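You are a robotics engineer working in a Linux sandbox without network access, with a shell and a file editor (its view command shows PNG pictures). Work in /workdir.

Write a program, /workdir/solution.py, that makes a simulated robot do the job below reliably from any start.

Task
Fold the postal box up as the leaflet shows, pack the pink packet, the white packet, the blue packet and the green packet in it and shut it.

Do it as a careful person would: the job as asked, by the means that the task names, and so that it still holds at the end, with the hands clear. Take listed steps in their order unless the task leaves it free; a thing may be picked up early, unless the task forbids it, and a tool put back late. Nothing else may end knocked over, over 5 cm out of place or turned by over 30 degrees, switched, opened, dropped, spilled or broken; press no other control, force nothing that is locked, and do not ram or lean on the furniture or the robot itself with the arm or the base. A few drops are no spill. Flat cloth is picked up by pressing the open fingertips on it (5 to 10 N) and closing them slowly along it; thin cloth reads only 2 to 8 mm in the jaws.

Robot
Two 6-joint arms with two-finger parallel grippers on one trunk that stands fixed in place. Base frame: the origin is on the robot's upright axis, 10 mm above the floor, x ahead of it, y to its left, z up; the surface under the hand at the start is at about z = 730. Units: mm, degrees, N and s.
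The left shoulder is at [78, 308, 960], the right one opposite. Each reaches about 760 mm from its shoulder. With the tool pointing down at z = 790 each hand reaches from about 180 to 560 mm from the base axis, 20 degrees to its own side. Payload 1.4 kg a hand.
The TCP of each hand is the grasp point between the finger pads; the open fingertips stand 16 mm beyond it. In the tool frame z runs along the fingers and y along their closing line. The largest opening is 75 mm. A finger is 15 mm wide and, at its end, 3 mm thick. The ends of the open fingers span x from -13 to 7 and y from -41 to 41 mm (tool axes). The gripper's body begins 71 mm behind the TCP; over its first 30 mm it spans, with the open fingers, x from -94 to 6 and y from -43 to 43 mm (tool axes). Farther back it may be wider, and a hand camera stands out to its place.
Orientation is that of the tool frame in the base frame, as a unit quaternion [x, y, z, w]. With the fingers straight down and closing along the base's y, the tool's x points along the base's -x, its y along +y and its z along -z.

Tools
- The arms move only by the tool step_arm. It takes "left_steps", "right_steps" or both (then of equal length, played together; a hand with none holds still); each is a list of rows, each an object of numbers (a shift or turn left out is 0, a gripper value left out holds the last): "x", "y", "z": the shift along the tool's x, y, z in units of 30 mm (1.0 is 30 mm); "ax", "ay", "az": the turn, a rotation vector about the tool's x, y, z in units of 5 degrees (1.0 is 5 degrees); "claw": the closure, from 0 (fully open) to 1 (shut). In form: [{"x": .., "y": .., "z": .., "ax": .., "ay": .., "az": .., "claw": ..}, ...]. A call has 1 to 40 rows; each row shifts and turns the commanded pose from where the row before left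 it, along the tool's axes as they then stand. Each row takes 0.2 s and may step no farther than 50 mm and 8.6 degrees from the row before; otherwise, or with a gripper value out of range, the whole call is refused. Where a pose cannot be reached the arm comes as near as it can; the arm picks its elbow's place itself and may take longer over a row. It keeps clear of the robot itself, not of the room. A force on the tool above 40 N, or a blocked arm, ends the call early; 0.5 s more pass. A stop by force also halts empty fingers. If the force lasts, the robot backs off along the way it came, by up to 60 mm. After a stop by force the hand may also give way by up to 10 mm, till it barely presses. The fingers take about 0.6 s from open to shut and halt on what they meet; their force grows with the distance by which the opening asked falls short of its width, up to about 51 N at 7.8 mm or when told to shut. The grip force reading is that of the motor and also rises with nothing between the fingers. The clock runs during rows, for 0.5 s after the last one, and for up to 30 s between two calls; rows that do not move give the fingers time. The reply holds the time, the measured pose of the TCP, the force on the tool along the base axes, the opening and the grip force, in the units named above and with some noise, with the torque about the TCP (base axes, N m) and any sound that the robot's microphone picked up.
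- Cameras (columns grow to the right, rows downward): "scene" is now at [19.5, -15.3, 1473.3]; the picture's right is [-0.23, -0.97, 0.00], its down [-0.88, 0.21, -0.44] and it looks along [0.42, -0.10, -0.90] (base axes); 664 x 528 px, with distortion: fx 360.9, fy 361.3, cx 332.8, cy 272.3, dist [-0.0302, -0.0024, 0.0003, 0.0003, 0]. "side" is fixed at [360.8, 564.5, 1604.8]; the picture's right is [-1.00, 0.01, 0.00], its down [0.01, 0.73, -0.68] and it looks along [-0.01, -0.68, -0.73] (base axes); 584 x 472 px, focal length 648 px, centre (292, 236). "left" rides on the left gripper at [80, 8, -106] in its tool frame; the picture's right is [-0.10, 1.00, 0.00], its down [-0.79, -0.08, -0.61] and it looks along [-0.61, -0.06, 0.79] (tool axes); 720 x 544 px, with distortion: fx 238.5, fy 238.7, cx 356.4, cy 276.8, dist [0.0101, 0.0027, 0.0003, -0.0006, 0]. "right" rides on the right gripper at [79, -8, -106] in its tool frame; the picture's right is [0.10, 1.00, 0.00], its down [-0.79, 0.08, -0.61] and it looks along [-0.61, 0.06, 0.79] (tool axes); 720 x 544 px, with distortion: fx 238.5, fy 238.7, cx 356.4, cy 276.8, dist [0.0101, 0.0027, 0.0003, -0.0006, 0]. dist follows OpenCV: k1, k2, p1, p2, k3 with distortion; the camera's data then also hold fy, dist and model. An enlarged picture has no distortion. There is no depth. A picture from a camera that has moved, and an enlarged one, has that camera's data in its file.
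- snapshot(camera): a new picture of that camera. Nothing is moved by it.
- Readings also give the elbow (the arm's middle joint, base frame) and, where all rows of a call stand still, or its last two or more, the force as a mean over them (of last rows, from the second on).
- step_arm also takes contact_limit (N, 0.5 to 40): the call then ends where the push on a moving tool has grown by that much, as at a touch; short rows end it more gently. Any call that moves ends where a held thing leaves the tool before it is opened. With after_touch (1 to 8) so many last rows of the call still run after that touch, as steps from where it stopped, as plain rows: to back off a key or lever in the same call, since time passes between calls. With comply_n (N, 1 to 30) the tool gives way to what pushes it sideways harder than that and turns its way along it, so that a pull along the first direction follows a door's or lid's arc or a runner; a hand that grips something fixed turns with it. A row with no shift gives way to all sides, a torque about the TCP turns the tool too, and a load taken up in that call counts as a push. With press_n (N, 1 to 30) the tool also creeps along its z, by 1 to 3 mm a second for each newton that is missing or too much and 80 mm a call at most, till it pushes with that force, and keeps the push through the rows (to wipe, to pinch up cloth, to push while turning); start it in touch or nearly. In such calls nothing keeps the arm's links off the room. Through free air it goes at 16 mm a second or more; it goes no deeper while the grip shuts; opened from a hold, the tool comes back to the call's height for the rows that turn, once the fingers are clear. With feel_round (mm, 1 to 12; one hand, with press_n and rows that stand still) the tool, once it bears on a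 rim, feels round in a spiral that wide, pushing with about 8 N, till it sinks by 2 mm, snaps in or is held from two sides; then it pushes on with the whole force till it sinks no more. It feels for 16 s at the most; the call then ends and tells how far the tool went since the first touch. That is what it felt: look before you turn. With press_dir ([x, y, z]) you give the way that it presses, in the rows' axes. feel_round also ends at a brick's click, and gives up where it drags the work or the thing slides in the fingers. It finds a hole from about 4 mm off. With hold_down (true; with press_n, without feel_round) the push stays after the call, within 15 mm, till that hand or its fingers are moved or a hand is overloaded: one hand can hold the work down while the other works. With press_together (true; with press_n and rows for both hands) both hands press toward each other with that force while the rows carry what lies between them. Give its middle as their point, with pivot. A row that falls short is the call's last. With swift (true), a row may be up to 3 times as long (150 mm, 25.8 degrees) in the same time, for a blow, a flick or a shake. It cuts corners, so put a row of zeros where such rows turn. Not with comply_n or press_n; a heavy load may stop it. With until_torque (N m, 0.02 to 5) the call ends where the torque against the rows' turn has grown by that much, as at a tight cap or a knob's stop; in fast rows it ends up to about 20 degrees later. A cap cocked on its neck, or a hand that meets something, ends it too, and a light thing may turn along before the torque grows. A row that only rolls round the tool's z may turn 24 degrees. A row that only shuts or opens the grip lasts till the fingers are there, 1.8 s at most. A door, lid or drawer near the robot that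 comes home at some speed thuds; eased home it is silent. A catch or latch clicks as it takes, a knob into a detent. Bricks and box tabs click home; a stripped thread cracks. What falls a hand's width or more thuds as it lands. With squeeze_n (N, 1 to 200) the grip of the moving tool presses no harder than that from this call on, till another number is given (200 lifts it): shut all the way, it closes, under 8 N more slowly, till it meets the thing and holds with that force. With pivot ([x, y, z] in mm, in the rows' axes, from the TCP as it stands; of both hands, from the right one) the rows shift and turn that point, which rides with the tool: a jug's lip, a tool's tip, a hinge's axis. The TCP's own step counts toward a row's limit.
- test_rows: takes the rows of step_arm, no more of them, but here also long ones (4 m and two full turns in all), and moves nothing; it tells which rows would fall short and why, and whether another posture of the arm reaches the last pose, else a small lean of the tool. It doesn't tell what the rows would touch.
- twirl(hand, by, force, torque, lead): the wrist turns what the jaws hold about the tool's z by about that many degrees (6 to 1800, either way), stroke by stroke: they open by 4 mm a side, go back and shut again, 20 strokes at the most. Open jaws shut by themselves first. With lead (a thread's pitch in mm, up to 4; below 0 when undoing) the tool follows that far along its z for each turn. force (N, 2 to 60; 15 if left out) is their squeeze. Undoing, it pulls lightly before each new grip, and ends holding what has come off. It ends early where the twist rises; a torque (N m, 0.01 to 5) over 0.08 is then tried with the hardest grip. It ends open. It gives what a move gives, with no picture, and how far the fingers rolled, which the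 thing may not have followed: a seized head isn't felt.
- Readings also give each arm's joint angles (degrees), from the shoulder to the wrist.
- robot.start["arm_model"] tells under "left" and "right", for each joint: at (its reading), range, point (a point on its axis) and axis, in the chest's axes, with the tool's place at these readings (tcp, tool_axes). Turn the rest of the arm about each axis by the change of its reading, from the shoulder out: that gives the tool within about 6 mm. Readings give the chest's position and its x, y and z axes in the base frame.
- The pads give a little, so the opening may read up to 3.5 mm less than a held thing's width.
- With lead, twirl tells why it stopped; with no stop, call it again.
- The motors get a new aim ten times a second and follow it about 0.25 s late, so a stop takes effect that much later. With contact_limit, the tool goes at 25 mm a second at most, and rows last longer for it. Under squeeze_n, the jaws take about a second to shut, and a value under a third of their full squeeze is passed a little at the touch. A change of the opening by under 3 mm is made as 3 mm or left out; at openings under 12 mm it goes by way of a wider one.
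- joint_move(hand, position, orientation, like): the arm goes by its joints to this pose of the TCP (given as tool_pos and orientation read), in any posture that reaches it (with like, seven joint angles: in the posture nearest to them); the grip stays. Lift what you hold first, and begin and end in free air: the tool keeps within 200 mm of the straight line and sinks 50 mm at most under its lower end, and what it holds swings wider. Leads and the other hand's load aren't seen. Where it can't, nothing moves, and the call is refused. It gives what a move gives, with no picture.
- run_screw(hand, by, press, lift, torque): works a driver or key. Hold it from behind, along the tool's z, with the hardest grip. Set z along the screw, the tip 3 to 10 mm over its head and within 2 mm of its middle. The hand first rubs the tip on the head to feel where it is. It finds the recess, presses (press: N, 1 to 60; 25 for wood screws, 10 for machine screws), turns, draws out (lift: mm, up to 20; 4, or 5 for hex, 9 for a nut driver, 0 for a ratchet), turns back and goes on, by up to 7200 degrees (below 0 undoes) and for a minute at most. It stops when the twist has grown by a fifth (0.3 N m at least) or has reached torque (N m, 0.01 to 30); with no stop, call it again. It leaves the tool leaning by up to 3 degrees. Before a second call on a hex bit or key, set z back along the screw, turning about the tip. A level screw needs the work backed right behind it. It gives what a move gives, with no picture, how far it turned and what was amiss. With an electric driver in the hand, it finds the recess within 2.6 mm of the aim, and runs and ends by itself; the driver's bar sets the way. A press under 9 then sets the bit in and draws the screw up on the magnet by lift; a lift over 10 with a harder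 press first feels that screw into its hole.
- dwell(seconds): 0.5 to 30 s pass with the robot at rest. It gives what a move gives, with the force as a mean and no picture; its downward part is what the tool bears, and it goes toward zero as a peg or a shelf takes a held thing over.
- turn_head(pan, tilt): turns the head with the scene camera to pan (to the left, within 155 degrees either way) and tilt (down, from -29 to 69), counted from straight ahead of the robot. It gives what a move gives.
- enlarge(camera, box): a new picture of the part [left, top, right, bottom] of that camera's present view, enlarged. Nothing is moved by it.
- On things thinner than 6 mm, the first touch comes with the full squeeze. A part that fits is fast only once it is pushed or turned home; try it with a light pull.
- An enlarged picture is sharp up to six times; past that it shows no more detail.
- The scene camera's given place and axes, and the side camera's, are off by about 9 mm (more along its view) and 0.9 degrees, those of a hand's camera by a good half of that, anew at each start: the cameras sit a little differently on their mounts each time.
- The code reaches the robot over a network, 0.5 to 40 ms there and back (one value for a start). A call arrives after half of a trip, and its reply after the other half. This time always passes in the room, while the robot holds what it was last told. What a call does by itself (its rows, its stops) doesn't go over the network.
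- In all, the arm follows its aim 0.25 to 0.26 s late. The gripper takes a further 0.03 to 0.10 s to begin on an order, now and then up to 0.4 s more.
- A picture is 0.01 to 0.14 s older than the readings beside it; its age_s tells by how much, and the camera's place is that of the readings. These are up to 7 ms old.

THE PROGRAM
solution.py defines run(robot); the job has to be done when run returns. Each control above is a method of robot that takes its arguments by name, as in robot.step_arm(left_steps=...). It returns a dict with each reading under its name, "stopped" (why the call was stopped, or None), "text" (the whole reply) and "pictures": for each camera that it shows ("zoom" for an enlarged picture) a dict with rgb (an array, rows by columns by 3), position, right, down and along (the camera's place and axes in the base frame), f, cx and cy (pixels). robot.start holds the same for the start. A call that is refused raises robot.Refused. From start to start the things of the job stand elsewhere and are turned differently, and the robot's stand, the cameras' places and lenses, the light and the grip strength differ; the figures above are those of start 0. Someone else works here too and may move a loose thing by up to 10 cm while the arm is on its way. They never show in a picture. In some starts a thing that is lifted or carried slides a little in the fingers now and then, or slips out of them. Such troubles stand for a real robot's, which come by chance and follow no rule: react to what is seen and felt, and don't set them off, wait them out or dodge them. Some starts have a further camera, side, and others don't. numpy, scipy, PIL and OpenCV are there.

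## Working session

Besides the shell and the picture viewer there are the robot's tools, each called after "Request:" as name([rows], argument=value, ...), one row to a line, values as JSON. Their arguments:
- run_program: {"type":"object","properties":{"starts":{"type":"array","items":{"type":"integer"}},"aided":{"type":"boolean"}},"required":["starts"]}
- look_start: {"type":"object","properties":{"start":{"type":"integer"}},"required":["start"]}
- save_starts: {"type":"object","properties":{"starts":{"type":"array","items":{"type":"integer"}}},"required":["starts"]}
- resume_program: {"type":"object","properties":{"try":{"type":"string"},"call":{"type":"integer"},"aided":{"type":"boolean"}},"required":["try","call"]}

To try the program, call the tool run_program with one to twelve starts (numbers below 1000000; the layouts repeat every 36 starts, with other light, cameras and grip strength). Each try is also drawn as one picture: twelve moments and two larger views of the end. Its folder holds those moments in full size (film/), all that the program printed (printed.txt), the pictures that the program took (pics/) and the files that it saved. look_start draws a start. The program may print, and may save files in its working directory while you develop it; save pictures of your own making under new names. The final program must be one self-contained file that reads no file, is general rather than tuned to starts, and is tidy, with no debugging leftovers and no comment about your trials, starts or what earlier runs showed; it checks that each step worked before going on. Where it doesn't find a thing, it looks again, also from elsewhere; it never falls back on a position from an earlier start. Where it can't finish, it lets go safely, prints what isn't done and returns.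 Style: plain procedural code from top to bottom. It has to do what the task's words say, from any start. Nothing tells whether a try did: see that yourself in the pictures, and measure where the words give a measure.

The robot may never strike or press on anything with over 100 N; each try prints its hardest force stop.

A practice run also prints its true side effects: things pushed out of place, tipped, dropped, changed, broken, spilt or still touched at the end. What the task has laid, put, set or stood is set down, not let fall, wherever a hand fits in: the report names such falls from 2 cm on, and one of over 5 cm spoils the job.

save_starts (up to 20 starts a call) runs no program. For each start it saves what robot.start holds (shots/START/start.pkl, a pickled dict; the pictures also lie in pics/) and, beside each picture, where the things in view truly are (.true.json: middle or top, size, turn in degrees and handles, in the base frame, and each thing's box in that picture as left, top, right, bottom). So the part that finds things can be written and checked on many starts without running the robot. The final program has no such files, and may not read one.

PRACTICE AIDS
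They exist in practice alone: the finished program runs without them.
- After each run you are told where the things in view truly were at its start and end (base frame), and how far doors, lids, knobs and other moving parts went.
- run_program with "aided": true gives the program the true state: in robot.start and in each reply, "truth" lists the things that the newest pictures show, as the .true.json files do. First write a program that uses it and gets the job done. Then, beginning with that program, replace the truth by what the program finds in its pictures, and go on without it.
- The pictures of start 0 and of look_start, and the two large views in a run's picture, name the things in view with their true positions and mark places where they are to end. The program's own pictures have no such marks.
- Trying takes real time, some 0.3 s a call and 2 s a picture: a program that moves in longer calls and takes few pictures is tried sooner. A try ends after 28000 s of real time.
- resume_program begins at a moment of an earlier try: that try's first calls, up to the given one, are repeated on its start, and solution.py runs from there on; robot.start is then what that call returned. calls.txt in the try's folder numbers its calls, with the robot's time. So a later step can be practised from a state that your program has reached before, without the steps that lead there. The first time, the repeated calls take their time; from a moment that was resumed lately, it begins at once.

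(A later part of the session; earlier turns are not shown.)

```bash
cd /workdir; cat src/d_move.py src/e_room.py src/f_start.py
```

```text
# ---------------------------------------------------------------- moving

def read_tcp(reply, hand):
    m = shift(reply[hand + "_tool_pos"])
    m[:3, :3] = Rotation.from_quat(reply[hand + "_orientation"]).as_matrix()
    return m


def take_readings(reply):
    """Note joint angles (sharpened by the finer position reading) and openings."""
    S["reply"] = reply
    S["clicks"] = S.get("clicks", 0) + reply["text"].count("click")
    for hand in SIDE:
        q = np.delete(reply[hand + "_joint angles"], 2)
        places = (foot(hand) @ arm_frames(hand, q + np.vstack([np.zeros(6), 0.01 * np.eye(6)]))[-1])[:, :3, 3]
        slope = (places[1:] - places[0]).T / 0.01
        miss = reply[hand + "_tool_pos"] - places[0]
        S["q"][hand] = q + slope.T @ np.linalg.solve(slope @ slope.T + 2 * np.eye(3), miss)
        S["width"][hand] = reply[hand + "_width"]


def step_row(a, b):
    x = unmotion(inv(a) @ b) / [30, 30, 30, 5, 5, 5]
    return dict(zip(("x", "y", "z", "ax", "ay", "az"), map(float, x)))


def send(hand, rows, **options):
    """One call for one hand. Gives why it ended early, if it did."""
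    reply = S["robot"].step_arm(**{hand + "_steps": rows}, **options)
    take_readings(reply)
    stopped = reply["stopped"] or "out of reach" * ("out of reach" in reply["text"])
    if stopped:
        log("STOPPED", stopped)
        S["aim"] = {arm: read_tcp(reply, arm) for arm in SIDE}
        S["unsure"] = set(SIDE)
    return stopped


def play(hand, path, jaws=None, carrying=False, **options):
    """Send a hand along a list of joint aims, one row each. False if it was stopped on the way."""
    poses = [S["aim"][hand]]
    for tcp in foot(hand) @ arm_frames(hand, path)[-1]:
        poses += between(poses[-1], tcp, 45, 8)
    grips = [{}] * len(poses)
    if jaws is not None:
        widths = np.interp(np.linspace(0, 1, len(poses)), np.linspace(0, 1, np.size(jaws)), np.ravel(jaws))
        grips = [{"claw": float(np.clip(1 - width / 75, 0, 1))} for width in widths]
    todo = list(zip(poses, grips))[1:]
    resumed = 0
    while todo:
        todo[:1] = [(pose, todo[0][1]) for pose in between(S["aim"][hand], todo[0][0], 46, 8.2)]
        part = todo[:40]
        starts = [S["aim"][hand]] + [pose for pose, _ in part]
        rows = [{**step_row(start, pose), **grip} for start, (pose, grip) in zip(starts, part)]
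        stopped = send(hand, rows, **options)
        if not stopped:
            S["aim"][hand], todo = part[-1][0], todo[40:]
            continue
        # Card that stops touching both fingers also ends a call; that is no reason to give up.
        left_at = re.search(r"row (\d+).*left the tool", stopped)
        resumed += 1
        if carrying or not left_at or resumed > 4:
            return False
        todo = todo[min(int(left_at.group(1)), len(part)) - 1:]
    return True


def aimed_joints(hand):
    return arm_joints(hand, inv(foot(hand)) @ S["aim"][hand])


def aimed_tip(hand):
    return tip_pose(hand, aimed_joints(hand))


# The joints are springs with friction: N m per degree, and degrees that each trails its aim.
STIFFNESS = np.array([1.4, 1.4, 1.4, 0.175, 0.175, 0.175])
TRAIL = np.array([0.25, 0.8, 0.7, 0.45, 0.5, 0.45])
MOST_LEAD = np.array([4, 4, 4, 12, 12, 4])


def force_lead(hand, q, force, spot=(0, 0, 0)):
    """How far the aims must lead joint angles q for the hand to push with force at that spot of it."""
    tips = tip_pose(hand, q[:, None] + np.vstack([np.zeros(6), 0.01 * np.eye(6)]))
    places = tips[..., :3, 3] + (tips[..., :3, :3] * np.reshape(spot, (-1, 1, 1, 3))).sum(-1)
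    levers = (places[:, 1:] - places[:, :1]) / np.radians(0.01) / 1000
    return (levers * np.reshape(force, (-1, 1, 3))).sum(-1) / STIFFNESS


def follow(hand, path, force=(0, 0, 0), spot=(0, 0, 0), lead=0.0, **options):
    """Take the joints along path, making up for friction, with the fingertips pushing with force."""
    path = np.asarray(path)
    change = np.diff(np.vstack([S["want"][hand], path]), axis=0)
    change[0] = path[0] - S["q"][hand]
    aims = path + TRAIL * np.tanh(change / 0.08) + force_lead(hand, path, force, spot) + lead
    if len(aims) == 1:
        aims = np.nan_to_num(np.linspace(aimed_joints(hand) - aims[0], 0, 4)[1:]) + aims
    S["want"][hand] = path[-1]
    done = play(hand, np.clip(aims, JOINT_LOW + 0.5, JOINT_HIGH - 0.5), **options)
    if not done:
        S["want"][hand] = S["q"][hand]
    return done


def slide(hand, tips, step=10.0, force=(0, 0, 0), **options):
    """Take the fingertips in straight lines through the given poses, step mm a row."""
    poses = [tip_pose(hand, S["want"][hand])]
    for tip in np.reshape(tips, (-1, 4, 4)):
        poses += between(poses[-1], tip, step, min(6.0, step))
    path = tip_joints(hand, poses[1:])
    path = path[np.isfinite(path).all(1)]
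    return len(path) > 0 and follow(hand, path, force, **options)


def set_jaws(hand, width, squeeze_n=200):
    for _ in range(3):
        if not send(hand, [{"claw": float(np.clip(1 - width / 75, 0, 1))}, {}], squeeze_n=squeeze_n):
            break
# ---------------------------------------------------------------- room to move

# The robot as balls: (link, x, y, z, radius) for the arm, (x, y, z, radius) from the fingertips for the hand.
ARM_BALLS = [(1, 0, 0, 20, 50), (1, 0, 0, 105, 45), (1, 0, 0, 185, 45), (1, 0, 0, 264, 58), (2, 50, 0, 55, 52),
             (2, 115, 0, 60, 40), (2, 180, 0, 60, 38), (2, 245, 0, 60, 46), (3, 37, 0, 25, 40),
             (3, 74, 0, 60, 42), (3, 74, 0, 0, 38)]
PALM_BALLS = np.array([(-44, 0, -150, 31), (-44, 0, -122, 31), (-83, 0, -118, 18),
                       (10, 0, -138, 14), (45, 0, -138, 16), (87, 0, -136, 26)]
                      + [(x, y, -95, 19) for x in (-80, -44, -7) for y in (-30, 0, 30)], float)
BODY = len(ARM_BALLS) + len(PALM_BALLS)


def list_finger_balls():
    balls = []
    for depth in (1, 7, 14, 22, 31, 41, 52, 64, 76):
        radius = np.interp(depth, (0, 28, 70), (1, 3, 12))
        back = np.interp(depth, (0, 48, 60, 68), (-5, -48, -65, -92)) + radius
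        for x in np.linspace(7 - radius, back, int((7 - radius - back) / (7 + radius)) + 2):
            balls += [(x, radius, -depth, radius), (x, -radius, -depth, radius)]
    return np.array(balls)


FINGER_BALLS = list_finger_balls()
OUTER_BALLS = np.r_[3:BODY, BODY + np.flatnonzero(np.isin(FINGER_BALLS[:, 2], (-1, -41, -76)))]
PARKED = np.array([-45, 0, 85, 82, 90, 0.0])


def placed(pose, balls):
    centres = balls[..., :3] @ np.swapaxes(pose[..., :3, :3], -1, -2) + pose[..., None, :3, 3]
    return np.concatenate([centres, np.broadcast_to(balls[..., 3:], centres.shape[:-1] + (1,))], -1)


def finger_balls(width):
    return FINGER_BALLS + np.sign(FINGER_BALLS) * [0, 0.5, 0, 0] * np.asarray(width, float)[..., None, None]


def robot_balls(hand, q, width):
    """All balls of one arm, in the table frame: the first BODY of them are not fingers."""
    frames = true_frames(hand, q)
    tip = frames[-1] @ TIP
    return np.concatenate([placed(frames[ball[0]], np.array([ball[1:]], float)) for ball in ARM_BALLS]
                          + [placed(tip, PALM_BALLS), placed(tip, finger_balls(width))], -2)


def block_gaps(balls, pose, half):
    """Distance of each ball from a block with that middle pose and those half sizes."""
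    beyond = np.abs((balls[..., :3] - pose[..., None, :3, 3]) @ pose[..., :3, :3]) - half
    outside = np.maximum(beyond, 0)
    return np.sqrt((outside * outside).sum(-1)) + np.minimum(beyond.max(-1), 0) - balls[..., 3]


def ball_gaps(balls, others):
    """Distance of each ball from the nearest of the others."""
    others = others.reshape(-1, 4)
    gaps = cdist(balls.reshape(-1, 4)[:, :3], others[:, :3]) - others[:, 3]
    return gaps.min(1).reshape(balls.shape[:-1]) - balls[..., 3]


MAP = grid(np.arange(-200, 1000, 10), np.arange(-900, 900, 10), [0]).reshape(120, 180, 3)


def read_map(name, points):
    """How far points lie within the table's edge ("table"), or from what else stands on it ("clear")."""
    cells = np.clip(np.rint((points[..., :2] - MAP[0, 0, :2]) / 10).astype(int), 0, (119, 179))
    return S[name][cells[..., 0], cells[..., 1]]


def trunk_blocks():
    """The robot's shoulder plate and the mast of its head."""
    return [(shift(40, 0, 830 - S["table_z"]), (120, 430, 30)), (shift(-30, 0, 1200 - S["table_z"]), (50, 40, 350))]


def panel_blocks(box, folds):
    blocks = {}
    for name, pose in panel_poses(box, folds).items():
        outline = np.array(PANELS[name][3])
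        low, high = outline.min(0), outline.max(0)
        blocks[name] = (pose @ shift(*(low + high) / 2, CARD / 2), np.r_[(high - low) / 2, CARD / 2])
    return blocks


def work_blocks(box=None, folds=None):
    """The box's panels and the packets, as they are or as they would be."""
    blocks = panel_blocks(S["box"] if box is None else box, {**S["folds"], **(folds or {})})
    for name, pose in S["packets"].items():
        blocks[name] = (pose @ shift(0, 0, PACKETS[name][2] / 2), np.array(PACKETS[name]) / 2)
    return blocks


def spare_room(balls, blocks, touch=()):
    """Millimetres to spare for each pose of an arm. Its fingers may meet what touch names."""
    near = balls[..., 4:, :]
    own = norm(balls[..., 11:, None, :3] - balls[..., None, :3, :3], axis=-1).min(-1) - balls[..., 11:, 3] - 55
    spare = [own.min(-1)] + [block_gaps(near, *block).min(-1) - 8 for block in trunk_blocks() + S["obstacles"]]
    gaps = {name: block_gaps(near, *block) for name, block in blocks.items()}
    gaps["table"] = near[..., 2] - near[..., 3]
    for name, gap in gaps.items():
        spare.append(1.5 * gap[..., :BODY - 4].min(-1) - 3)
        if name not in touch:
            spare.append(3 * gap[..., BODY - 4:].min(-1) - 3)
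    return np.min(spare, axis=0)


def joint_line(a, b, step):
    return np.linspace(a, b, int(np.abs((b - a) * [1, 1, 1, 0.7, 0.6, 0.6]).max() / step) + 2)


def find_way(hand, goal, bulk=0.0):
    """Joint waypoints that take an arm to goal through free air, or None. Its load stands out by bulk."""
    blocks, other = work_blocks(), OTHER[hand]
    others = robot_balls(other, np.array([S["q"][other], aimed_joints(other)]), S["width"][other])

    def spare(path):
        balls = robot_balls(hand, path, S["width"][hand])
        balls[:, BODY:BODY + 8, 3] += bulk
        return np.minimum(spare_room(balls, blocks), ball_gaps(balls, others).min(-1) - 15)

    def free(a, b):
        path = joint_line(a, b, 1.5)
        from_ends = np.abs(path[:, None] - ends).max(-1)
        return (spare(path) > np.minimum((at_ends - 2 + 0.7 * from_ends).min(-1), 18)).all()

    ends = np.array([S["q"][hand], goal])
    at_ends = spare(ends)
    if free(*ends):
        return [goal]
    rng = np.random.default_rng(0)
    trees = [[ends[0]]], [[ends[1]]]
    for k in range(400):
        grown, facing = trees[k % 2], trees[1 - k % 2]
        branch = grown[rng.integers(len(grown))]
        q = branch[-1] + rng.uniform(0.3, 1.5) * rng.normal([0, -10, -6, 8, 0, 0], [8, 6, 8, 12, 8, 12])
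        if joint_room(q) > 2 and q[1] > -35 and free(branch[-1], q):
            grown.append(branch + [q])
            for rest in sorted(facing, key=lambda way: norm(way[-1] - q))[:2] + facing[-1:]:
                if free(q, rest[-1]):
                    return (grown[-1] + rest[::-1])[::1 - 2 * (k % 2)][1:]
    return None


def travel(hand, goal, bulk=0.0):
    """Take an arm to joint angles goal through free air."""
    for _ in range(3):
        way = find_way(hand, goal, bulk)
        if way is None:
            break
        way = [S["q"][hand]] + way
        if follow(hand, np.vstack([joint_line(a, b, 5)[1:] for a, b in zip(way, way[1:])])):
            return
    raise GiveUp(f"the {hand} arm finds no free way")


def park(*hands):
    for hand in sorted(hands, key=lambda hand: find_way(hand, PARKED) is None):
        if np.abs(S["want"][hand] - PARKED).max() > 1:
            travel(hand, PARKED)
        if hand in S["unsure"]:
            # A stop leaves the commanded pose only roughly known; a joint move sets it anew.
            S["aim"][hand] = aim = foot(hand) @ arm_frames(hand, PARKED)[-1]
            take_readings(S["robot"].joint_move(hand=hand, position=aim[:3, 3].tolist(), like=np.insert(PARKED, 2, 0).tolist(),
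                                                orientation=Rotation.from_matrix(aim[:3, :3]).as_quat().tolist()))
            S["unsure"].remove(hand)


# A move is a dict: hand, tips (fingertip poses in the box frame, the first in free air), widths,
# forces (box frame), touch, cost, and the folds or box poses that it brings about on the way.

def make_move(hand, tips, widths, touch, cost, forces=(0, 0, 0), **more):
    return dict(hand=hand, tips=np.array(tips), widths=np.broadcast_to(widths, len(tips)), touch=touch, cost=cost,
                forces=np.broadcast_to(forces, (len(tips), 3)), **more)


def within_reach(hand, moves, most):
    """That hand's moves which its joints allow, the most promising first."""
    own = [move for move in moves if move["hand"] == hand]
    for poses in (slice(2, 3), slice(None)):
        if not own:
            return []
        paths = tip_joints(hand, S["box"] @ np.array([move["tips"][poses] for move in own]))
        rooms = joint_room(paths).min(1)
        good = (rooms > 2) & (np.abs(np.diff(paths, axis=1)) < 100).all((1, 2))
        own = [move for move, ok in zip(own, good) if ok]
    found = [{**move, "path": path, "score": min(2 * room, 30) - move["cost"]}
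             for move, path, room in zip(own, paths[good], rooms[good])]
    return sorted(found, key=lambda move: -move["score"])[:most]


def with_room(moves):
    """Those of one hand's like moves that have room, each with its millimetres to spare and the balls it sweeps."""
    if not moves:
        return []
    hand, count = moves[0]["hand"], len(moves[0]["tips"])
    path, widths, forces = (np.concatenate([move[key] for move in moves]) for key in ("path", "widths", "forces"))
    folds = {name: np.concatenate([np.broadcast_to(move["folds"][name], count) for move in moves])
             for name in moves[0].get("folds") or ()}
    boxes = np.concatenate([move["boxes"] for move in moves]) if "boxes" in moves[0] else EYE
    aims = path + force_lead(hand, path, forces @ S["box"][:3, :3].T)
    balls, aimed = robot_balls(hand, path, widths), robot_balls(hand, aims, widths)[:, OUTER_BALLS]
    spares = np.min([spare_room(balls, work_blocks(S["box"] @ boxes, folds), moves[0]["touch"]),
                     block_gaps(aimed[:, 1:], *trunk_blocks()[0]).min(1) - 8,
                     10 * np.minimum(aims - JOINT_LOW - [0, 0, 15, 0, 5, 0], JOINT_HIGH - [0, 0, 0, 0, 5, 0] - aims).min(1),
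                     np.where(forces[:, 2] < -5, read_map("table", balls[:, BODY]) - 20, 30)], 0).reshape(-1, count).min(1)
    swept = np.stack([balls[:, OUTER_BALLS], aimed], 1).reshape(len(moves), count, -1, 4)
    return [{**move, "spare": min(spare, 30), "balls": own} for move, spare, own in zip(moves, spares, swept) if spare > 0]


def choose(moves, holds=None):
    """The best move, with the best of the holds for the other hand under "hold". None if nothing fits."""
    best = {"score": -np.inf}
    for hand in SIDE:
        own = within_reach(hand, moves, 240)
        helps = with_room(within_reach(OTHER[hand], holds, 300)) if own and holds else []
        if holds and not helps:
            continue
        costs, spares = np.reshape([(30 - hold["score"], hold["spare"]) for hold in helps], (-1, 2)).T
        held = np.array([hold["balls"][-1] for hold in helps])
        ceiling = (spares - costs).max() if holds else 30
        while own and own[0]["score"] + ceiling > best["score"] + 3:
            for move in with_room(own[:20]):
                scores = move["score"] + (np.minimum(move["spare"], spares) - costs if holds else np.r_[move["spare"]])
                hopeful = np.flatnonzero(scores > best["score"])
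                if holds and len(hopeful):
                    gaps = ball_gaps(held[hopeful, 4::3], move["balls"][1::3, 4:len(OUTER_BALLS)]).min(1) - 15
                    hopeful = hopeful[(gaps > 0) & (move["score"] + gaps - costs[hopeful] > best["score"])]
                    gaps = ball_gaps(held[hopeful], move["balls"]).min(1) - 15
                    scores[hopeful] = np.minimum(scores[hopeful], move["score"] + gaps - costs[hopeful])
                    hopeful = hopeful[gaps > 0]
                if len(hopeful):
                    i = hopeful[scores[hopeful].argmax()]
                    best = {**move, "score": scores[i], "hold": helps[i] if holds else None}
            own = own[20:]
    return best if "hand" in best else None


def begin_move(move):
    """Bring the hand, with the right opening, to the move's first pose."""
    hand = move["hand"]
    if abs(S["width"][hand] - move["widths"][0]) > 2:
        set_jaws(hand, move["widths"][0])
    goal = tip_joints(hand, S["box"] @ move["tips"][0])
    travel(hand, goal if joint_room(goal) > -3 else move["path"][0])


def go_through(move, first, last, step=4.0, **options):
    """Play the move's poses first to last, with its forces, step mm a row."""
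    tips, forces, widths = [], [], []
    for i in range(first, last + 1):
        part = between(move["tips"][max(i - 1, 0)], move["tips"][i], step, min(step, 6))
        tips += part
        forces += list(np.linspace(move["forces"][max(i - 1, 0)], move["forces"][i], len(part) + 1)[1:])
        widths += list(np.linspace(move["widths"][max(i - 1, 0)], move["widths"][i], len(part) + 1)[1:])
    path = tip_joints(move["hand"], S["box"] @ np.array(tips))
    if not np.isfinite(path).all():
        return False
    options.setdefault("jaws", widths)
    return follow(move["hand"], path, np.array(forces) @ S["box"][:3, :3].T,
                  np.outer(widths, (0, move.get("finger", 0) / 2, 0)), **options)
# ---------------------------------------------------------------- getting to know the place

def wake(robot):
    """Take the first readings and swing both arms up and out of the scene camera's view."""
    start = robot.start
    S.clear()
    S.update(robot=robot, pictures=start["pictures"], q={}, width={}, unsure=set(), packets={}, obstacles=[], folds=dict.fromkeys(CREASES, 0.0),
             table_z=735.0, cal=dict.fromkeys(SIDE, CAL_MEAN), aim={hand: read_tcp(start, hand) for hand in SIDE})
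    S["mount"] = {hand: inv(S["aim"][hand]) @ stated_pose(start["pictures"][hand]) for hand in SIDE}
    take_readings(start)
    S["want"] = dict(S["q"])
    for hand in SIDE:
        raised = np.r_[S["q"][hand][0], PARKED[1:]]
        follow(hand, np.vstack([joint_line(S["q"][hand], raised, 4)[1:], joint_line(raised, PARKED, 4)[1:]]))
    robot.turn_head(pan=0, tilt=62)


def scene_picture():
    return S["robot"].snapshot(camera="scene")["pictures"]["scene"]


def camera_pose(camera):
    return S["scene"] if camera == "scene" else hand_camera(camera, S["q"][camera])


def box_picture(camera="scene"):
    """An enlarged picture of the part of a camera's view that holds the box."""
    whole = S["pictures"][camera]
    height, width = whole["rgb"].shape[:2]
    frames = pose_stack(inv(camera_pose(camera)) @ S["box"], S["folds"])[EDGE_PANEL] @ EDGES
    pixels = np.clip(to_pixels(whole, frames[:, :3, 3]), 0, (width, height))
    half = np.array([width, height]) / 2 * np.clip(((np.ptp(pixels, axis=0) + 44) / (width, height)).max(), 0.2, 0.95)
    middle = np.clip((pixels.min(0) + pixels.max(0)) / 2, half + 1, (width - 2, height - 2) - half)
    return S["robot"].enlarge(camera=camera, box=np.r_[middle - half, middle + half].astype(int).tolist())["pictures"]["zoom"]


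def find_blank():
    """Find the flat blank. It also tells how high over the table the scene camera is, and how it is tilted."""
    for pan in (0, -20, 20):
        S["robot"].turn_head(pan=pan, tilt=62)
        picture = scene_picture()
        stated = stated_pose(picture)
        S["scene"], S["box"] = shift(0, 0, -S["table_z"]) @ stated, EYE
        S["box"], agreement = search_box(picture, colour_maps(picture),
                                         grid(np.arange(200, 700, 40), np.arange(-480, 481, 40), np.arange(0, 360, 15)))
        log("blank", agreement * 100)
        if agreement > 0.35:
            view, _ = fit_view(box_picture(), inv(S["scene"]) @ S["box"], (24, 16, 10, 6, 4, 3))
            scene = turn(2, flat_numbers(stated @ view)[2]) @ inv(view)
            S["table_z"] = stated[2, 3] - scene[2, 3]
            scene[:2, 3] = stated[:2, 3]
            S["scene"], S["box"] = scene, scene @ view
            return
    raise GiveUp("the flat box is not in sight")


def find_leaflet():
    """Where a parked arm may hide the leaflet, the arms swing aside for another look."""
    finds = []
    for swing in (PARKED[0], -100, 10):
        for hand in SIDE:
            follow(hand, joint_line(S["want"][hand], np.r_[swing, PARKED[1:]], 4)[1:])
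        picture = scene_picture()
        finds.append(search_leaflet(picture, colour_maps(picture)))
        log("leaflet", flat_numbers(finds[-1][0]), finds[-1][1] * 100)
        if finds[-1][1] > 1.1:
            break
    park(*SIDE)
    return max(finds, key=lambda find: find[1])[0]


def map_table(leaflet, picture):
    """Find the table's edge, and whatever else is in the way on the table."""
    maps = colour_maps(picture)
    S["obstacles"] = [(leaflet @ turn(0, 60) @ shift(0, 152, -60), (210, 152, 60))]
    cells, view = MAP.reshape(-1, 3), inv(S["scene"])
    green = ndimage.binary_opening(sample(maps["table"], to_pixels(picture, carry(view, MAP))) > 0.5)
    # The line of sight to each cell, as a string of balls.
    sights = np.insert(cells + (S["scene"][:3, 3] - cells) * np.r_[0, 0.02, 0.1:0.8:0.05][:, None, None], 3, 18, -1)
    work = np.any([block_gaps(sights[:2], *block).min(0) < 0 for block in work_blocks().values()], 0).reshape(green.shape)
    hidden = np.any([ball_gaps(sights[2:], robot_balls(hand, S["q"][hand], 75)[:BODY + 8]).min(0) < 15 for hand in SIDE]
                    + [block_gaps(sights, *trunk_blocks()[0]).min(0) < 0], 0).reshape(green.shape)
    parts, _ = ndimage.label(green | work)
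    free = parts == np.bincount(parts[work]).argmax()
    table = cv2.fillConvexPoly(np.zeros(free.shape, np.uint8), cv2.convexHull(cv2.findNonZero(np.uint8(free))), 1) > 0
    S["table"] = 10 * (ndimage.distance_transform_edt(table) - ndimage.distance_transform_edt(~table))
    things = (S["table"] > 25) & ~(green | work | hidden)
    things |= (block_gaps(sights[0], leaflet @ shift(0, 97, 0), (192, 79, 1)) < 0).reshape(free.shape)
    S["clear"] = 10 * ndimage.distance_transform_edt(~things)


def view_poses(hand):
    """Joint angles from which a hand's camera sees the blank: as unlike each other as can be."""
    rng = np.random.default_rng(0)
    middle = S["box"][:3, 3]
    toward = np.degrees(np.arctan2(*(middle - foot(hand)[:3, 3])[1::-1]))
    lean, roll, spin, x, y, far = rng.uniform((-45, -40, -100, -130, -150, 180), (25, 40, 100, 130, 150, 290), (1200, 6)).T
    lies = turn(2, toward) @ turn(1, lean) @ turn(0, roll) @ turn(2, spin) @ turn(1, 180)
    tips = shift(middle + np.c_[x, y, 0 * x]) @ lies @ shift(np.outer(far, (0.3, 0, -0.95)) - (80, 0, -122))
    qs = tip_joints(hand, tips[(lies[:, 2] @ (0.3, 0, -0.95, 0) > 0.6) & (tips[:, 2, 3] > 55)])
    qs = qs[(joint_room(qs) > 5) & (qs[:, 2] > 40)]
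    qs = qs[spare_room(robot_balls(hand, qs, 0), work_blocks()) > 40]
    chosen = [PARKED]
    for _ in range(min(11, len(qs))):
        chosen.append(qs[cdist(qs, chosen, "seuclidean", V=qs.var(0) + 1).min(1).argmax()])
    return sorted(chosen[1:], key=lambda q: q[5])


def calibrate(hand):
    """Learn where an arm's fingertips truly are from how its camera sees the blank's rim."""
    sights = []
    set_jaws(hand, 0)
    for q in view_poses(hand):
        if find_way(hand, q) is None:
            continue
        travel(hand, q)
        take_readings(S["robot"].dwell(seconds=0.5))
        picture = S["robot"].snapshot(camera=hand)["pictures"][hand]
        view, traced = fit_view(picture, inv(hand_camera(hand, S["q"][hand])) @ S["box"])
        before = S["cal"][hand]
        sights.append((S["q"][hand], picture, traced, pose_stack(S["box"], S["folds"])))
        if len(traced[0]) < 70 or (rms := fit_arm(hand, sights)) > 0.6:
            S["cal"][hand] = before
            sights.pop()
    park(hand)
    log("cal", hand, len(sights), locals().get("rms", 0) * 100)
    return len(sights) >= 6


# ---------------------------------------------------------------- keeping track of the work

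def fit_box(picture, maps, reaches):
    """Refine the box's place, and a little its folds, by its outline against the table.
    Gives the share of that outline which agrees."""
    names, known = list(CREASES), np.array(list(S["folds"].values()))
    view = inv(S["scene"]) @ S["box"]

    def poses(x):
        return pose_stack(view @ flat_pose(*x[:3]), dict(zip(names, known + x[3:])))

    x, edges = np.zeros(3 + len(names)), free_edges(pose_stack(view, S["folds"]))
    trust = np.r_[0.02, 0.02, 0.05, np.where(known > 3, 0.25, 3)]
    for reach in reaches:
        traced = trace_rim(picture, maps, poses(x), edges, reach)
        x = least_squares(lambda x: np.r_[np.arcsinh(rim_errors(picture, poses(x), traced) * 8 / reach), x * trust],
                          x, loss="soft_l1", max_nfev=6).x
    S["box"] = S["box"] @ flat_pose(*x[:3])
    return np.sum(np.abs(rim_errors(picture, poses(x), traced)) < 1.5) / len(edges)


def look(*moved):
    """Park the arms, and measure where the box stands and how far the named creases are folded."""
    park(*SIDE)
    picture = box_picture()
    true_look(picture, moved, [(box_picture(hand), camera_pose(hand)) for hand in SIDE])
    maps = colour_maps(picture)
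    S["box"], agreement = search_box(picture, maps, flat_numbers(S["box"]) + grid((-20, 0, 20), (-20, 0, 20), (-6, 0, 6)))
    share = fit_box(picture, maps, (14, 8, 5, 4))
    after_look(agreement, share)


def look_at_packets():
    park(*SIDE)
    picture = scene_picture()
    maps = colour_maps(picture)
    for name in PACKETS:
        pose, agreement = search_packet(picture, S["scene"], maps, name)
        if agreement > 0.58:
            S["packets"][name] = pose
        else:
            log("packet unseen", name, agreement * 100)
```

```bash
cd /workdir; cat src/h_fold.py
```

```text
# ---------------------------------------------------------------- folding

def pointing(heading, lean=0.0):
    """Fingers down, camera toward heading, leaning by lean within the fingers' own plane (positive:
    the camera rises). The lower corner of the fingertips lies at the origin."""
    return turn(2, heading) @ turn(1, -lean) @ turn(0, 180) @ shift(np.interp(lean, (-4, 4), (-6, 4)), 0, 0)


def floor_holds(places, press=16.0, folds=None):
    """Ways to hold the box down with the shut fingertips on flat card."""
    holds = []
    for hand, (x, y), heading, lean, roll in product(SIDE, places, range(0, 360, 30), (-40, -20, 0, 20), (-35, -18, 0, 18, 35)):
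        tip = shift(x, y, CARD) @ turn(2, heading) @ turn(0, roll) @ pointing(0, lean)
        holds.append(make_move(hand, [shift(0, 0, 65) @ tip, shift(0, 0, 8) @ tip, tip, tip], 0,
                               ("table", "floor", "back", "lid"), np.hypot(lean + 10, roll) * press / 60,
                               [(0, 0, 0)] * 3 + [(0, 0, -press)], folds=folds))
    return holds


def stop_holds(end, folds):
    """Ways to set the shut fingertips against the front (end = 1) or back (-1) wall, from outside."""
    holds = []
    for hand, y, lie in product(SIDE, (0, -25, 25), LIES):
        if end * lie[0, 2] < -0.4:
            edges = carry(lie, FINGER_EDGES)
            off = -(end * edges[edges[:, 2] < 14, 0]).min()
            tip = shift(end * (93.1 + off), y, 36) @ lie
            holds.append(make_move(hand, [shift(45 * end, 0, 45) @ tip, shift(12 * end, 0, 0) @ tip, tip, tip], 0, LID,
                                   off + abs(y) / 4, [(0, 0, 0)] * 3 + [(-0.4 * end, 0, 0)], folds=folds, lead=0.0))
    return holds


def take_hold(hold):
    if hold:
        begin_move(hold)
        for i, step in ((1, 12), (2, 2.5), (3, 4)):
            if not go_through(hold, i, i, step):
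                break


def leave_hold(hold):
    if hold:
        slide(hold["hand"], tip_pose(hold["hand"]))
        slide(hold["hand"], S["box"] @ hold["tips"][0], 10)


def wall_grips(name, angle, places=(0, -45, 45), leans=(-35, -20, -5, 10), out=22):
    """Fingertip pose and cost of each way to hold a panel from above at that angle."""
    return [(crease_frame(name, {name: angle}) @ shift(along, out, 3.4 * (name == "front")) @ turn(0, -90)
             @ pointing(heading, lean), abs(lean + 5) / 4 + abs(along) / 15)
            for along, heading, lean in product(places, (0, 180), leans)]


def tow_moves(names, way):
    """Take a standing wall, which brings it upright, and lead the box through the poses of way (counted from where it is)."""
    boxes = np.array([EYE, EYE, *way, way[-1]])
    lifts = shift(np.outer([55, *[0] * (len(boxes) - 2), 55], (0, 0, 1)))
    return [make_move(hand, lifts @ boxes @ grip, np.interp(S["folds"][name], (58, 85), (75, 36)), FRONT + tuple(names), cost,
                      boxes=boxes, name=name)
            for hand in SIDE for name in names for grip, cost in wall_grips(name, 91)]


def tow(move):
    hand, last = move["hand"], len(move["tips"]) - 1
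    park(OTHER[hand])
    begin_move(move)
    if go_through(move, 1, 1, 8):
        set_jaws(hand, 0, squeeze_n=25)
        go_through(move, 2, last - 1, 5, jaws=0)
    set_jaws(hand, 36, squeeze_n=200)
    slide(hand, shift(0, 0, 55) @ tip_pose(hand))
    shift_box(S["box"] @ move["boxes"][-1])
    S["folds"][move["name"]] = min(S["folds"][move["name"]] + 12, max(S["folds"][move["name"]], 80))


def panel_length(name):
    """How far a panel stands out from its crease, without tabs."""
    return carry(inv(CREASES[name]), np.insert(PANELS[name][3], 2, 0, 1))[:, 1].max() - 2.9 * (name == "inner")


def span_moves(name, inside, rows, press):
    """Moves in which one fingertip bears on the flat card, inside mm from a crease, and the other finger works
    the panel from outside. A row: roll of the hand about that fingertip, opening, and the panel's angle."""
    rolls, widths, angles = np.array([rows[0]] * 3 + rows + [rows[-1]], float).T
    crease = crease_frame(name, {name: 0})
    aside = max(inside + panel_length(name) * np.cos(np.radians(angles[0])) - 63, 0)
    lifts = shift([(0, aside, 60), (0, aside, 10), *[(0, 0, 0)] * len(rows), (0, aside, 5), (0, aside, 55)])
    spans = lifts @ turn(0, rolls) @ shift(np.outer(widths / 2, (0, 1, 0)))
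    forces = [(0, 0, 0)] * 3 + [(0, 0, -press)] * (len(rows) - 1) + [(0, 0, 0)] * 2
    moves = []
    for hand, along, heading, lean in product(SIDE, (0, -25, 25), (0, 180), (-30, -18, -8, -1, 16, 30)):
        bearing, lie = crease @ shift(along, -inside, CARD / 2), pointing(heading, lean)
        moves.append(make_move(hand, bearing @ spans @ lie, widths, ("table", PANELS[name][0], name, "front"),
                               abs(lean) / 4 + abs(along) / 15, forces, finger=0.8 * np.cos(np.radians(heading)),
                               folds={name: angles}, bearing=bearing, lie=lie, rolls=rolls))
    return moves


def lift_moves(name, dip=-2.0, roll=44):
    """Close the jaws on the edge of a panel that lies low, the outer finger dipping to it, and roll the hand inward."""
    start, length = S["folds"][name], panel_length(name)
    across = length * np.cos(np.radians(start))
    inside = 61 - across if start > 10 else 4 if name == "inner" else 12
    span = inside + across
    rows = [(dip, 75, start), (dip, span, start), (roll / 2, span - 5, start + 0.8 * roll), (roll, across, start + 12 + roll),
            (0, span + 8, start + 20)]
    return span_moves(name, inside, rows, 25 if start < 15 else 20)


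def nip_moves(name, end):
    """Nip a standing panel down toward the card that it hangs on."""
    start, length = S["folds"][name], panel_length(name)
    inside, out = min(length + 9, 72 - length * np.cos(np.radians(start))), 0.62 * length
    angles = np.linspace(start, min(end, np.interp(inside - length, (-12, 0, 6), (120, 150, 180))), 10)
    edge, tip = ((r - 1.5j) * np.exp(1j * np.radians(angles)) + inside - 1.5j for r in (length, out))
    rolls = np.radians(np.clip(np.degrees(np.angle(tip)), -2, np.clip(0.8 * (angles - 55), -2, 36)))
    widths = np.maximum((tip * np.exp(-1j * rolls)).real, (edge * np.exp(-1j * rolls)).real)
    rows = list(zip(np.degrees(rolls), widths, angles))
    rest = max(start, 0.6 * (angles[-1] - 13))
    return span_moves(name, inside, [(rows[0][0], 75, start)] + rows + [(25, 40, rest + 30), (15, 72, rest)], 17)


def land(move):
    """Set the fingertips down on their place and press. Where they come down amiss, do it again."""
    hand, goal = move["hand"], S["box"] @ move["tips"][2]
    begin_move(move)
    move["offset"] = np.zeros(3)
    for _ in range(4):
        slide(hand, shift(move["offset"]) @ S["box"] @ move["tips"][1], 12)
        slide(hand, shift(move["offset"] + [(0, 0, 7), (0, 0, -4)]) @ goal, 2.5)
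        miss = (tip_pose(hand) - goal)[:3, 3] * (1, 1, 0)
        log("land", S["box"][:3, :3].T @ (tip_pose(hand) - goal)[:3, 3])
        if norm(miss) < 4:
            break
        move["offset"] -= 0.7 * miss
    forces = np.outer((0.1, 0.25, 0.45, 0.7, 1), S["box"][:3, :3] @ move["forces"][3])
    return follow(hand, [tip_joints(hand, shift(move["offset"]) @ goal)] * 5, forces,
                  (0, move.get("finger", 0) * move["widths"][3] / 2, 0))


def span_to(move, roll, width, inward=0.0, share=1.0, rows=3, **options):
    """Roll the hand about its bearing fingertip, and shift it to suit that opening."""
    hand, bearing = move["hand"], shift(move["offset"]) @ S["box"] @ move["bearing"]
    goal = tip_joints(hand, bearing @ turn(0, roll) @ shift(0, width / 2, 0) @ move["lie"])
    load = np.r_[bearing[:3, :3] @ (0, -inward, move["forces"][3][2]), 0, share * np.sign(move["finger"]) * width / 2, 0]
    loads, move["load"] = np.linspace(move.get("load", load), load, rows + 1)[1:], load
    ok = np.isfinite(goal).all() and follow(hand, np.linspace(S["want"][hand], goal, rows + 1)[1:], loads[:, :3], loads[:, 3:], **options)
    spantrace(move, roll, width)
    return ok


def leave_span(move):
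    """Let the panel spring back while the fingertip still bears on the card, then rise."""
    hand = move["hand"]
    span_to(move, move["rolls"][-1], move["widths"][-1], rows=8, jaws=(S["width"][hand], move["widths"][-1]), squeeze_n=200)
    follow(hand, np.linspace(aimed_joints(hand), S["q"][hand], 4)[1:])
    slide(hand, S["box"] @ move["tips"][-2:], 8)


def lift(move):
    """The jaws are not told to shut, or the inner finger would slide on across the crease."""
    hand, press, dip, across = move["hand"], -move["forces"][3][2], move["rolls"][0], move["widths"][6]
    log("lift", hand, move["score"])
    park(*SIDE)
    if land(move):
        span_to(move, dip, move["widths"][4], 1, 0.75, 5, jaws=(75, move["widths"][4] - 5), squeeze_n=press)
        span_to(move, dip, S["width"][hand], 0.22 * press, 0.9, 5, jaws=across)
        for roll in (1, 6, *np.linspace(15, move["rolls"].max(), 4)):
            inward, share = 0.22 * press - roll / 20, min(1 + roll / 60, 1.2)
            if S["width"][hand] < across - 7 or not span_to(move, roll, S["width"][hand], inward, share, 5, jaws=across - min(roll / 2.5, 9)):
                break
    leave_span(move)


def nip(move):
    hand = move["hand"]
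    log("nip", hand, move["score"])
    park(*SIDE)
    if land(move):
        for roll, width in zip(move["rolls"][4:-3], move["widths"][4:-3]):
            if not span_to(move, roll, width, 3, np.interp(width, (25, 40), (0, 0.8)), jaws=(S["width"][hand], width - 1), squeeze_n=20):
                break
    leave_span(move)


def list_finger_edges():
    """Points along the four long edges of the shut fingers."""
    depth = np.r_[0:30:1.5, 30:71:4]
    half = np.interp(depth, (0, 28, 70), (2, 6, 24))
    back = np.interp(depth, (0, 48, 60, 68), (-5, -48, -65, -92))
    return np.vstack([np.c_[x + 0 * depth, y, -depth] for x in (7, back) for y in (half, -half)])


FINGER_EDGES = list_finger_edges()
LIES = np.array([turn(2, toward) @ turn(1, tilt) @ turn(2, spin - toward) @ turn(0, 180)
                 for tilt, every in ((0, 360), (18, 60), (35, 30), (50, 30), (65, 30))
                 for toward in range(0, 360, every) for spin in range(0, 360, 30)])


def crease_moment(name, degrees):
    """Rough moment (N mm) with which a crease resists being bent on to that angle."""
    length = np.ptp(carry(inv(CREASES[name]), np.c_[PANELS[name][3], np.zeros(len(PANELS[name][3]))])[:, 0])
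    rest = S["folds"][name]
    return 1.14 * length * np.clip((degrees - rest) / (19 + 0.52 * rest), 0, 1)


def push_moves(name, folds, pushes, spots, shares=(0,), touch=()):
    """Push on a panel's outer face with the shut fingertips while the folds go through the given angles.
    A spot is counted along and out from the crease; the hand turns by a share of what the panel turns."""
    frames = crease_frame(name, folds)
    count = len(frames)
    corners = carry(inv(CREASES[name]), np.c_[PANELS[name][3], np.zeros(len(PANELS[name][3]))])
    low, high = corners.min(0), corners.max(0)
    forces = np.vstack([np.zeros((2, 3)), np.reshape(pushes, (-1, 1)) * frames[:, :3, 2], np.zeros((2, 3))])
    padded = {key: np.r_[angles[0], angles[0], angles, angles[-1], angles[-1]] for key, angles in folds.items()}
    moves = []
    for share, (along, out) in product(shares, spots):
        spins = [motion(np.r_[0, 0, 0, share * unmotion(frame @ inv(frames[count // 2]))[3:]]) for frame in frames]
        lies = np.array(spins) @ LIES[:, None]
        lies = lies[lies[:, :, 2, 2].max(1) < 0]
        x, y, z = np.moveaxis(np.swapaxes(frames[:, :3, :3], 1, 2) @ lies[..., :3, :3] @ FINGER_EDGES.T, -2, 0)
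        out = np.reshape(out, (-1, 1))
        over = (x + along > low[0]) & (x + along < high[0]) & (y + out > low[1]) & (y + out < high[1])
        off = np.where(over, z, 0).max(-1)
        tips = shift((frames @ (along, 0, -CARD / 2, 1))[:, :3] + out * frames[:, :3, 1] - off[..., None] * frames[:, :3, 2]) @ lies
        backward = unit(-frames[0, :3, 2] * (1, 1, frames[0, 2, 2] < 0) - 0.5 * tips[:, 0, :3, 2] * (1, 1, 0))
        before = shift((12 + 14 * max(frames[0, 2, 2], 0)) * backward) @ tips[:, 0]
        after = shift(-15 * frames[-1, :3, 2]) @ tips[:, -1] @ shift(0, 0, -10)
        tips = np.concatenate([np.stack([shift(0, 0, 25) @ before @ shift(0, 0, -25), before], 1), tips,
                               np.stack([after, shift(0, 0, 30) @ after @ shift(0, 0, -25)], 1)], 1)
        sunk = np.maximum(1.5 - (tips[..., 2, :3] @ FINGER_EDGES.T).min(-1) - tips[..., 2, 3], 0)
        tips[..., 2, 3] += sunk
        across = norm(np.cross(tips[..., :3, 2], forces), axis=-1).max(1)
        costs = 1.5 * off.max(1) + 2 * across + 3 * sunk.max(1) + abs(along - spots[0][0]) / 15
        moves += [make_move(hand, tip, 0, ("table", name, *touch), cost, forces, folds=padded)
                  for tip, cost, worst in zip(tips, costs, off.max(1)) if worst < 18 for hand in SIDE]
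    return moves


def bear_through(move, first, last, jaws=None, floating=()):
    """Play poses one at a time, adding to the aims what the joints were held back by."""
    hand, hold = move["hand"], move.get("hold")
    lead, braced, misses = np.zeros(6), np.zeros(3), [0]
    jaws = np.broadcast_to(move["widths"] if jaws is None else jaws, len(move["tips"]))
    aims = S["aim"]
    for i in list(range(first, last + 1)) + [last]:
        brace = -0.6 * move["forces"][i] * (1, 1, 0)
        if hold:
            place = S["want"][hold["hand"]]
            yielded = "lead" in hold and norm((tip_pose(hold["hand"]) - tip_pose(hold["hand"], place))[:3, 3]) > 2.5
            if yielded:
                hold["lead"] = np.clip(hold["lead"] + 0.8 * (place - S["q"][hold["hand"]]), -MOST_LEAD, MOST_LEAD)
            if yielded or aims is not S["aim"] or norm(brace - braced) > 0.6 + 0.05 * norm(hold["forces"][-1]):
                braced, aims = brace, S["aim"]
                follow(hold["hand"], [place], S["box"][:3, :3] @ (hold["forces"][-1] + brace), lead=hold.get("lead", 0.0))
        path = tip_joints(hand, S["box"] @ move["tips"][i:i + 1])
        if not follow(hand, path, S["box"][:3, :3] @ move["forces"][i], lead=lead, jaws=jaws[i]):
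            return False
        if i in floating:
            rise = tip_pose(hand)[2, 3] - move["tips"][i][2, 3]
            path = tip_joints(hand, shift(0, 0, rise) @ S["box"] @ move["tips"][i:i + 1])
        lead = np.clip(lead + 0.8 * (path[0] - S["q"][hand]), -MOST_LEAD, MOST_LEAD)
        trace(move, i)
        misses.append(norm((tip_pose(hand) - tip_pose(hand, path[0]))[:3, 3]))
        if min(misses[-2:]) > 13 and i not in floating:
            return False
    return True


def push(move):
    log("push", move["hand"], move["score"])
    take_hold(move["hold"])
    begin_move(move)
    last = len(move["tips"]) - 3
    done = go_through(move, 1, 1, 10) and bear_through(move, 2, last)
    go_through(move, last + 1, last + 2, 6)
    leave_hold(move["hold"])
    return done


FRONT = ("table", "front", "top", "inner", "left front ear", "right front ear")


def on_inner_wall(front, top, inner, out):
    return carry(crease_frame("inner", {"front": front, "top": top, "inner": inner}), (0, out, -CARD / 2))[[0, 2]]


def raise_moves():
    """Get under the inner wall's edge and push until the front wall stands against the ears."""
    front, top, inner = (S["folds"][name] for name in ("front", "top", "inner"))
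    folds = {"front": np.r_[front, np.linspace(front + 7, 95, 9)], "top": top + np.r_[0, 5, [10] * 8], "inner": inner + np.r_[0, 8, [16] * 8]}
    outs = np.interp(sum(folds.values()), (15, 45, 90), (44, 36, 28))
    return push_moves("inner", folds, np.r_[0, 2, [3.2] * 8], [(0, outs), (-20, outs), (20, outs)], (0, 0.2), FRONT)


def crease_moves():
    """Grip the inner wall and the strip on top as one, and bend the front wall away under them.
    The crease between strip and front wall would otherwise stay straight, and the tabs hang too high."""
    front, slant = S["folds"]["front"], sum(S["folds"][name] for name in ("front", "top", "inner"))
    fronts, slants = np.r_[front, np.linspace(front, 8, 6), 62, 62], np.r_[slant, np.linspace(slant, 124, 6), 124, 124]
    folds = {"front": fronts, "top": slants - fronts, "inner": 0 * fronts}
    carried = crease_frame("top", folds) @ inv(crease_frame("top", {"top": slant - front}))
    forces = ((0, 0, -4) - 6 * crease_frame("front", folds)[:, :3, 2]) * np.c_[[0, 0, 0.8, 1, 0.8, 0.6, 0.6, 0, 0]]
    backs = shift(np.outer([-65, *[0] * 7, -65], (0, 0, 1)))
    return [make_move(hand, carried @ grip @ backs, 44, FRONT, cost, forces, folds=folds, squeeze=34)
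            for hand, (grip, cost) in product(SIDE, wall_grips("top", slant - front, (0, -20, 20), (-25, -12, 0, 12), 0))]


def roll_moves():
    """The outer finger stands the front wall up, and the inner one rolls the inner wall over the ears and down behind them.
    Until it is past them the front wall keeps short of upright, as it would lever the ears into the box.
    A row: x and z of the inner fingertip, outward tilt of the hand, opening, push along x and z, and the three folds."""
    now = np.array([S["folds"][name] for name in ("front", "top", "inner")])
    rows = []
    for front, top, inner, out, tilt, inward, down in (
            (81, 45, 20, 32, 47, 3.5, 0), (82, 48, 21, 32, 42, 3, 0), (83, 58, 27, 32, 30, 2, 3), (84, 64, 38, 32, 16, 1, 7),
            (85, 70, 50, 32, 5, 0, 11), (87, 85, 52, 32, 0, 0, 12), (90, 90, 66, 38, 0, 1, 5), (90, 90, 80, 38, 0, 1, 3),
            (90, 90, 90, 36, 0, 1, 0)):
        x, z = on_inner_wall(front, top, inner, out)
        tip = (x - 91.6 + 1j * (z - 1.5)) * np.exp(-1j * np.radians(front)) + 1.5j
        slope = np.radians(front + tilt)
        width = tip.imag / np.sin(slope) if front + tilt > 90 else ((48 - tip) * np.exp(1j * slope)).real
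        rows.append((x, z, tilt, width, -inward, -down, front, top, inner))
    start, end = on_inner_wall(*now, 30) + (12, 0), np.array(rows[0][:2])
    before = [(*start + (end - start) * (share, np.sin(share * np.pi / 2)) + (up / 2, up), *rows[0][2:4], -3 * share, 0,
               now[0] + share * (85 - now[0]), *now[1:]) for share, up in ((0, 40), (0, 0), (0.3, 0), (0.55, 0), (0.8, 0))]
    after = [(72, 110, 0, 32, *rows[-1][4:])]
    x, z, tilt, width, fx, fz, front, top, inner = np.array(before + rows + after, float).T
    spans = shift(np.c_[x, 0 * x, z]) @ turn(1, tilt) @ shift(np.outer(width, (0.5, 0, 0)))
    return [make_move(hand, shift(0, along, 0) @ spans @ pointing(heading, lean), width, FRONT, abs(lean) / 3 + abs(along) / 8,
                      np.c_[fx, 0 * x, fz], folds={"front": front, "top": top, "inner": inner})
            for hand, along, heading, lean in product(SIDE, (0, -22, 22, -45, 45), (90, -90), (-25, -12, 0, 12))]


def seat_tabs(move, opening):
    """Stroke down the doubled wall, with the fingers so far apart that the tabs stand over their slots."""
    hand, low = move["hand"], S["box"] @ move["tips"][-2]
    set_jaws(hand, 13)
    slide(hand, shift(0, 0, 14) @ low, 4)
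    set_jaws(hand, opening)
    log("pinch", opening, S["width"][hand], S["reply"][hand + "_finger_force"], [S["robot"].folds.get(k) for k in ("front", "top", "inner")])
    slide(hand, low, 1.5, (0, 0, -min(3 + 0.6 * S["reply"][hand + "_finger_force"], 16)), jaws=opening)
    log("down", S["width"][hand], S["reply"][hand + "_finger_force"], here(hand), [S["robot"].folds.get(k) for k in ("front", "top", "inner")])
    slide(hand, low)


def roll_front(move):
    """Gives whether the tabs clicked."""
    hand, last = move["hand"], len(move["tips"]) - 2
    log("roll", hand, move["score"])
    take_hold(move["hold"])
    begin_move(move)
    S["clicks"] = 0
    if go_through(move, 1, 1, 10):
        bear_through(move, 2, last, floating=range(last - 4, last - 1))
        for opening in (8.3, 8, 8.6, 7.7, 8.2, 9, 7.2) * 2:
            if tip_pose(hand)[2, 3] < 40 and not S["clicks"]:
                seat_tabs(move, opening)
    slide(hand, tip_pose(hand))
    set_jaws(hand, max(S["width"][hand], 32))
    slide(hand, S["box"] @ move["tips"][-1], 8)
    leave_hold(move["hold"])
    return S["clicks"] > 0


def hoist_moves(end):
    """Grip the standing flap and swing the lid with the back wall off the table, keeping both taut."""
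    back, lid, flap = (S["folds"][name] for name in ("back", "lid", "flap"))
    backs = np.r_[back, np.linspace(back, end, 6), [0.35 * end] * 2]
    lids = np.maximum(lid, (0, 0, 5, 8, 10, 10, 10, 0, 0))
    moves = []
    for share in (0.6, 0.4, 0.25):
        flaps = np.r_[(flap - (1 - share) * (backs - back + lids - lid))[:-2], [flap + 4] * 2]
        folds = {"back": backs, "lid": lids, "flap": flaps}
        carried = crease_frame("flap", folds) @ inv(crease_frame("flap"))
        pulls = turn(1, backs + lids)[:, :3, :3] @ (-3.5, 0, 1.8) * np.c_[[0, 0, 0.6, 1, 1, 1, 1, 0, 0]]
        for hand, (grip, cost) in product(SIDE, wall_grips("flap", flap, (0, -30, 30), (-20, -5, 10, 25), 20)):
            tips = carried @ grip
            tips[[0, -1]] = tips[[0, -1]] @ shift(0, 0, -45)
            moves.append(make_move(hand, tips, 36, ("flap",), cost + 40 * (0.6 - share), pulls, folds=folds, squeeze=20))
    return moves


def lead_panel(move):
    """Grip a panel, lead it through the move's poses, and ease it back before letting go."""
    hand = move["hand"]
    log("lead", hand, move["score"])
    park(*SIDE)
    take_hold(move["hold"])
    begin_move(move)
    if go_through(move, 1, 1, 6) and bear_through(move, 1, 1):
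        set_jaws(hand, 0, squeeze_n=move["squeeze"])
        bear_through(move, 2, 6, jaws=0)
        go_through(move, 7, 7, 8, jaws=0)
    set_jaws(hand, move["widths"][-1])
    go_through(move, 8, 8, 8)
    leave_hold(move["hold"])


LID = ("table", "lid", "flap", "back", "front", "top", "inner")


def back_moves():
    """Push the lid from behind until the back wall stands upright."""
    back, lid = S["folds"]["back"], S["folds"]["lid"]
    folds = {"back": np.r_[np.linspace(back, 90, 8), 90], "lid": np.r_[lid, [8] * 7, 15]}
    return push_moves("lid", folds, np.r_[0, [1.5] * 8], [(0, 155), (-40, 155), (40, 155)], (0, 0.3), ("flap",))


def swing_moves():
    """Push the lid up from behind and on until it hangs over the box."""
    back, lid = S["folds"]["back"], S["folds"]["lid"]
    folds = {"back": np.r_[np.linspace(back, 90, 7), [90] * 7], "lid": np.r_[lid, [max(lid, 12)] * 6, np.linspace(20, 62, 7)]}
    outs = np.interp(folds["back"] + folds["lid"], (75, 125), (155, 90))
    return push_moves("lid", folds, np.r_[0, 240 / outs[1:]], [(0, outs), (-25, outs), (25, outs)], (0, 0.2), ("flap",))


def tuck_moves():
    """One fingertip of the open hand holds the lid down while the other bends the flap in behind the front wall.
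    A step: the lid's angle, that other fingertip's place along and under the lid, and the push on the lid."""
    steps = [(50, 205, 24, 0), (61, 205, 24, 0), (68, 205, 24, 1.6), (68, 188, 24, 1.6), (68, 180, 24, 1.6), (68, 173, 24, 1.6),
             (69, 167, 24, 1.6), (73, 167, 24, 2), (77, 167, 23, 2), (80.5, 168, 21, 2), (82, 178, 17, 3), (84, 190, 6, 4),
             (86, 200, -3, 4), (88.5, 210, -6, 4), (89, 210, -6, 4), (89, 210, -6, 0), (60, 210, -6, 0)]
    lid, along, under, down = np.array(steps).T
    flap = np.maximum(np.degrees(np.arctan2(under, along - 174.4)), S["folds"]["flap"])
    frames = crease_frame("lid", {"back": 90, "lid": lid})
    slope = np.arcsin((under + CARD / 2) / 74)
    middles = (frames @ np.c_[0 * lid, along - 37 * np.cos(slope), under - 37 * np.sin(slope), 1 + 0 * lid][..., None])[:, :3, 0]
    spans = shift(middles) @ turn(1, np.degrees(slope) - 90 + np.r_[68, 68, lid[2:-1], 90])
    forces = frames[:, :3, 2] * down[:, None] - frames[:, :3, 1] * (crease_moment("flap", flap) / 27 * (lid < 81))[:, None]
    return [make_move(hand, shift(0, side, 0) @ spans @ pointing(heading, lean), 75, LID, abs(lean) / 3 + abs(side) / 5, forces,
                      folds={"back": 90 + 0 * lid, "lid": np.r_[62, 62, lid[2:-1], 90], "flap": flap})
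            for hand, side, heading, lean in product(SIDE, (0, -25, 25), (90, -90), (-25, -12, 0, 12, 25))]


def of_hand(hand, moves):
    return [move for move in moves if move["hand"] == hand]


def plan_shutting(swings, tucks):
    """The swing for one hand, and with it the tuck for the other, each with the spare hand as a backstop."""
    folds, plans = dict(S["folds"]), []
    for hand in SIDE:
        S["folds"].update(back=90, lid=62)
        tuck = choose(of_hand(OTHER[hand], tucks[0]), tucks[1])
        S["folds"].update(folds)
        swing = tuck and choose(of_hand(hand, swings[0]), swings[1])
        if swing:
            plans.append({**swing, "tuck": tuck, "score": min(swing["score"], tuck["score"])})
    return max(plans, key=lambda plan: plan["score"], default=None)


def shut(swing):
    tuck, stop = swing["tuck"], swing["tuck"]["hold"]
    log("shut", swing["hand"], swing["score"])
    take_hold(swing["hold"])
    begin_move(swing)
    swung = go_through(swing, 1, 1, 10) and bear_through(swing, 2, 15)
    leave_hold(swing["hold"])
    if swung:
        S["folds"].update(back=90, lid=62)
        begin_move(tuck)
        bear_through({**tuck, "hold": None}, 1, 2)
    go_through(swing, 16, 17, 8)
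    if swung:
        take_hold(stop)
        if bear_through(tuck, 3, 9):
            stop["lead"] *= 0.3
            bear_through(tuck, 10, 14)
        go_through(tuck, 15, 16, 5)
        S["folds"].update(lid=90, flap=88)
        leave_hold(stop)
```

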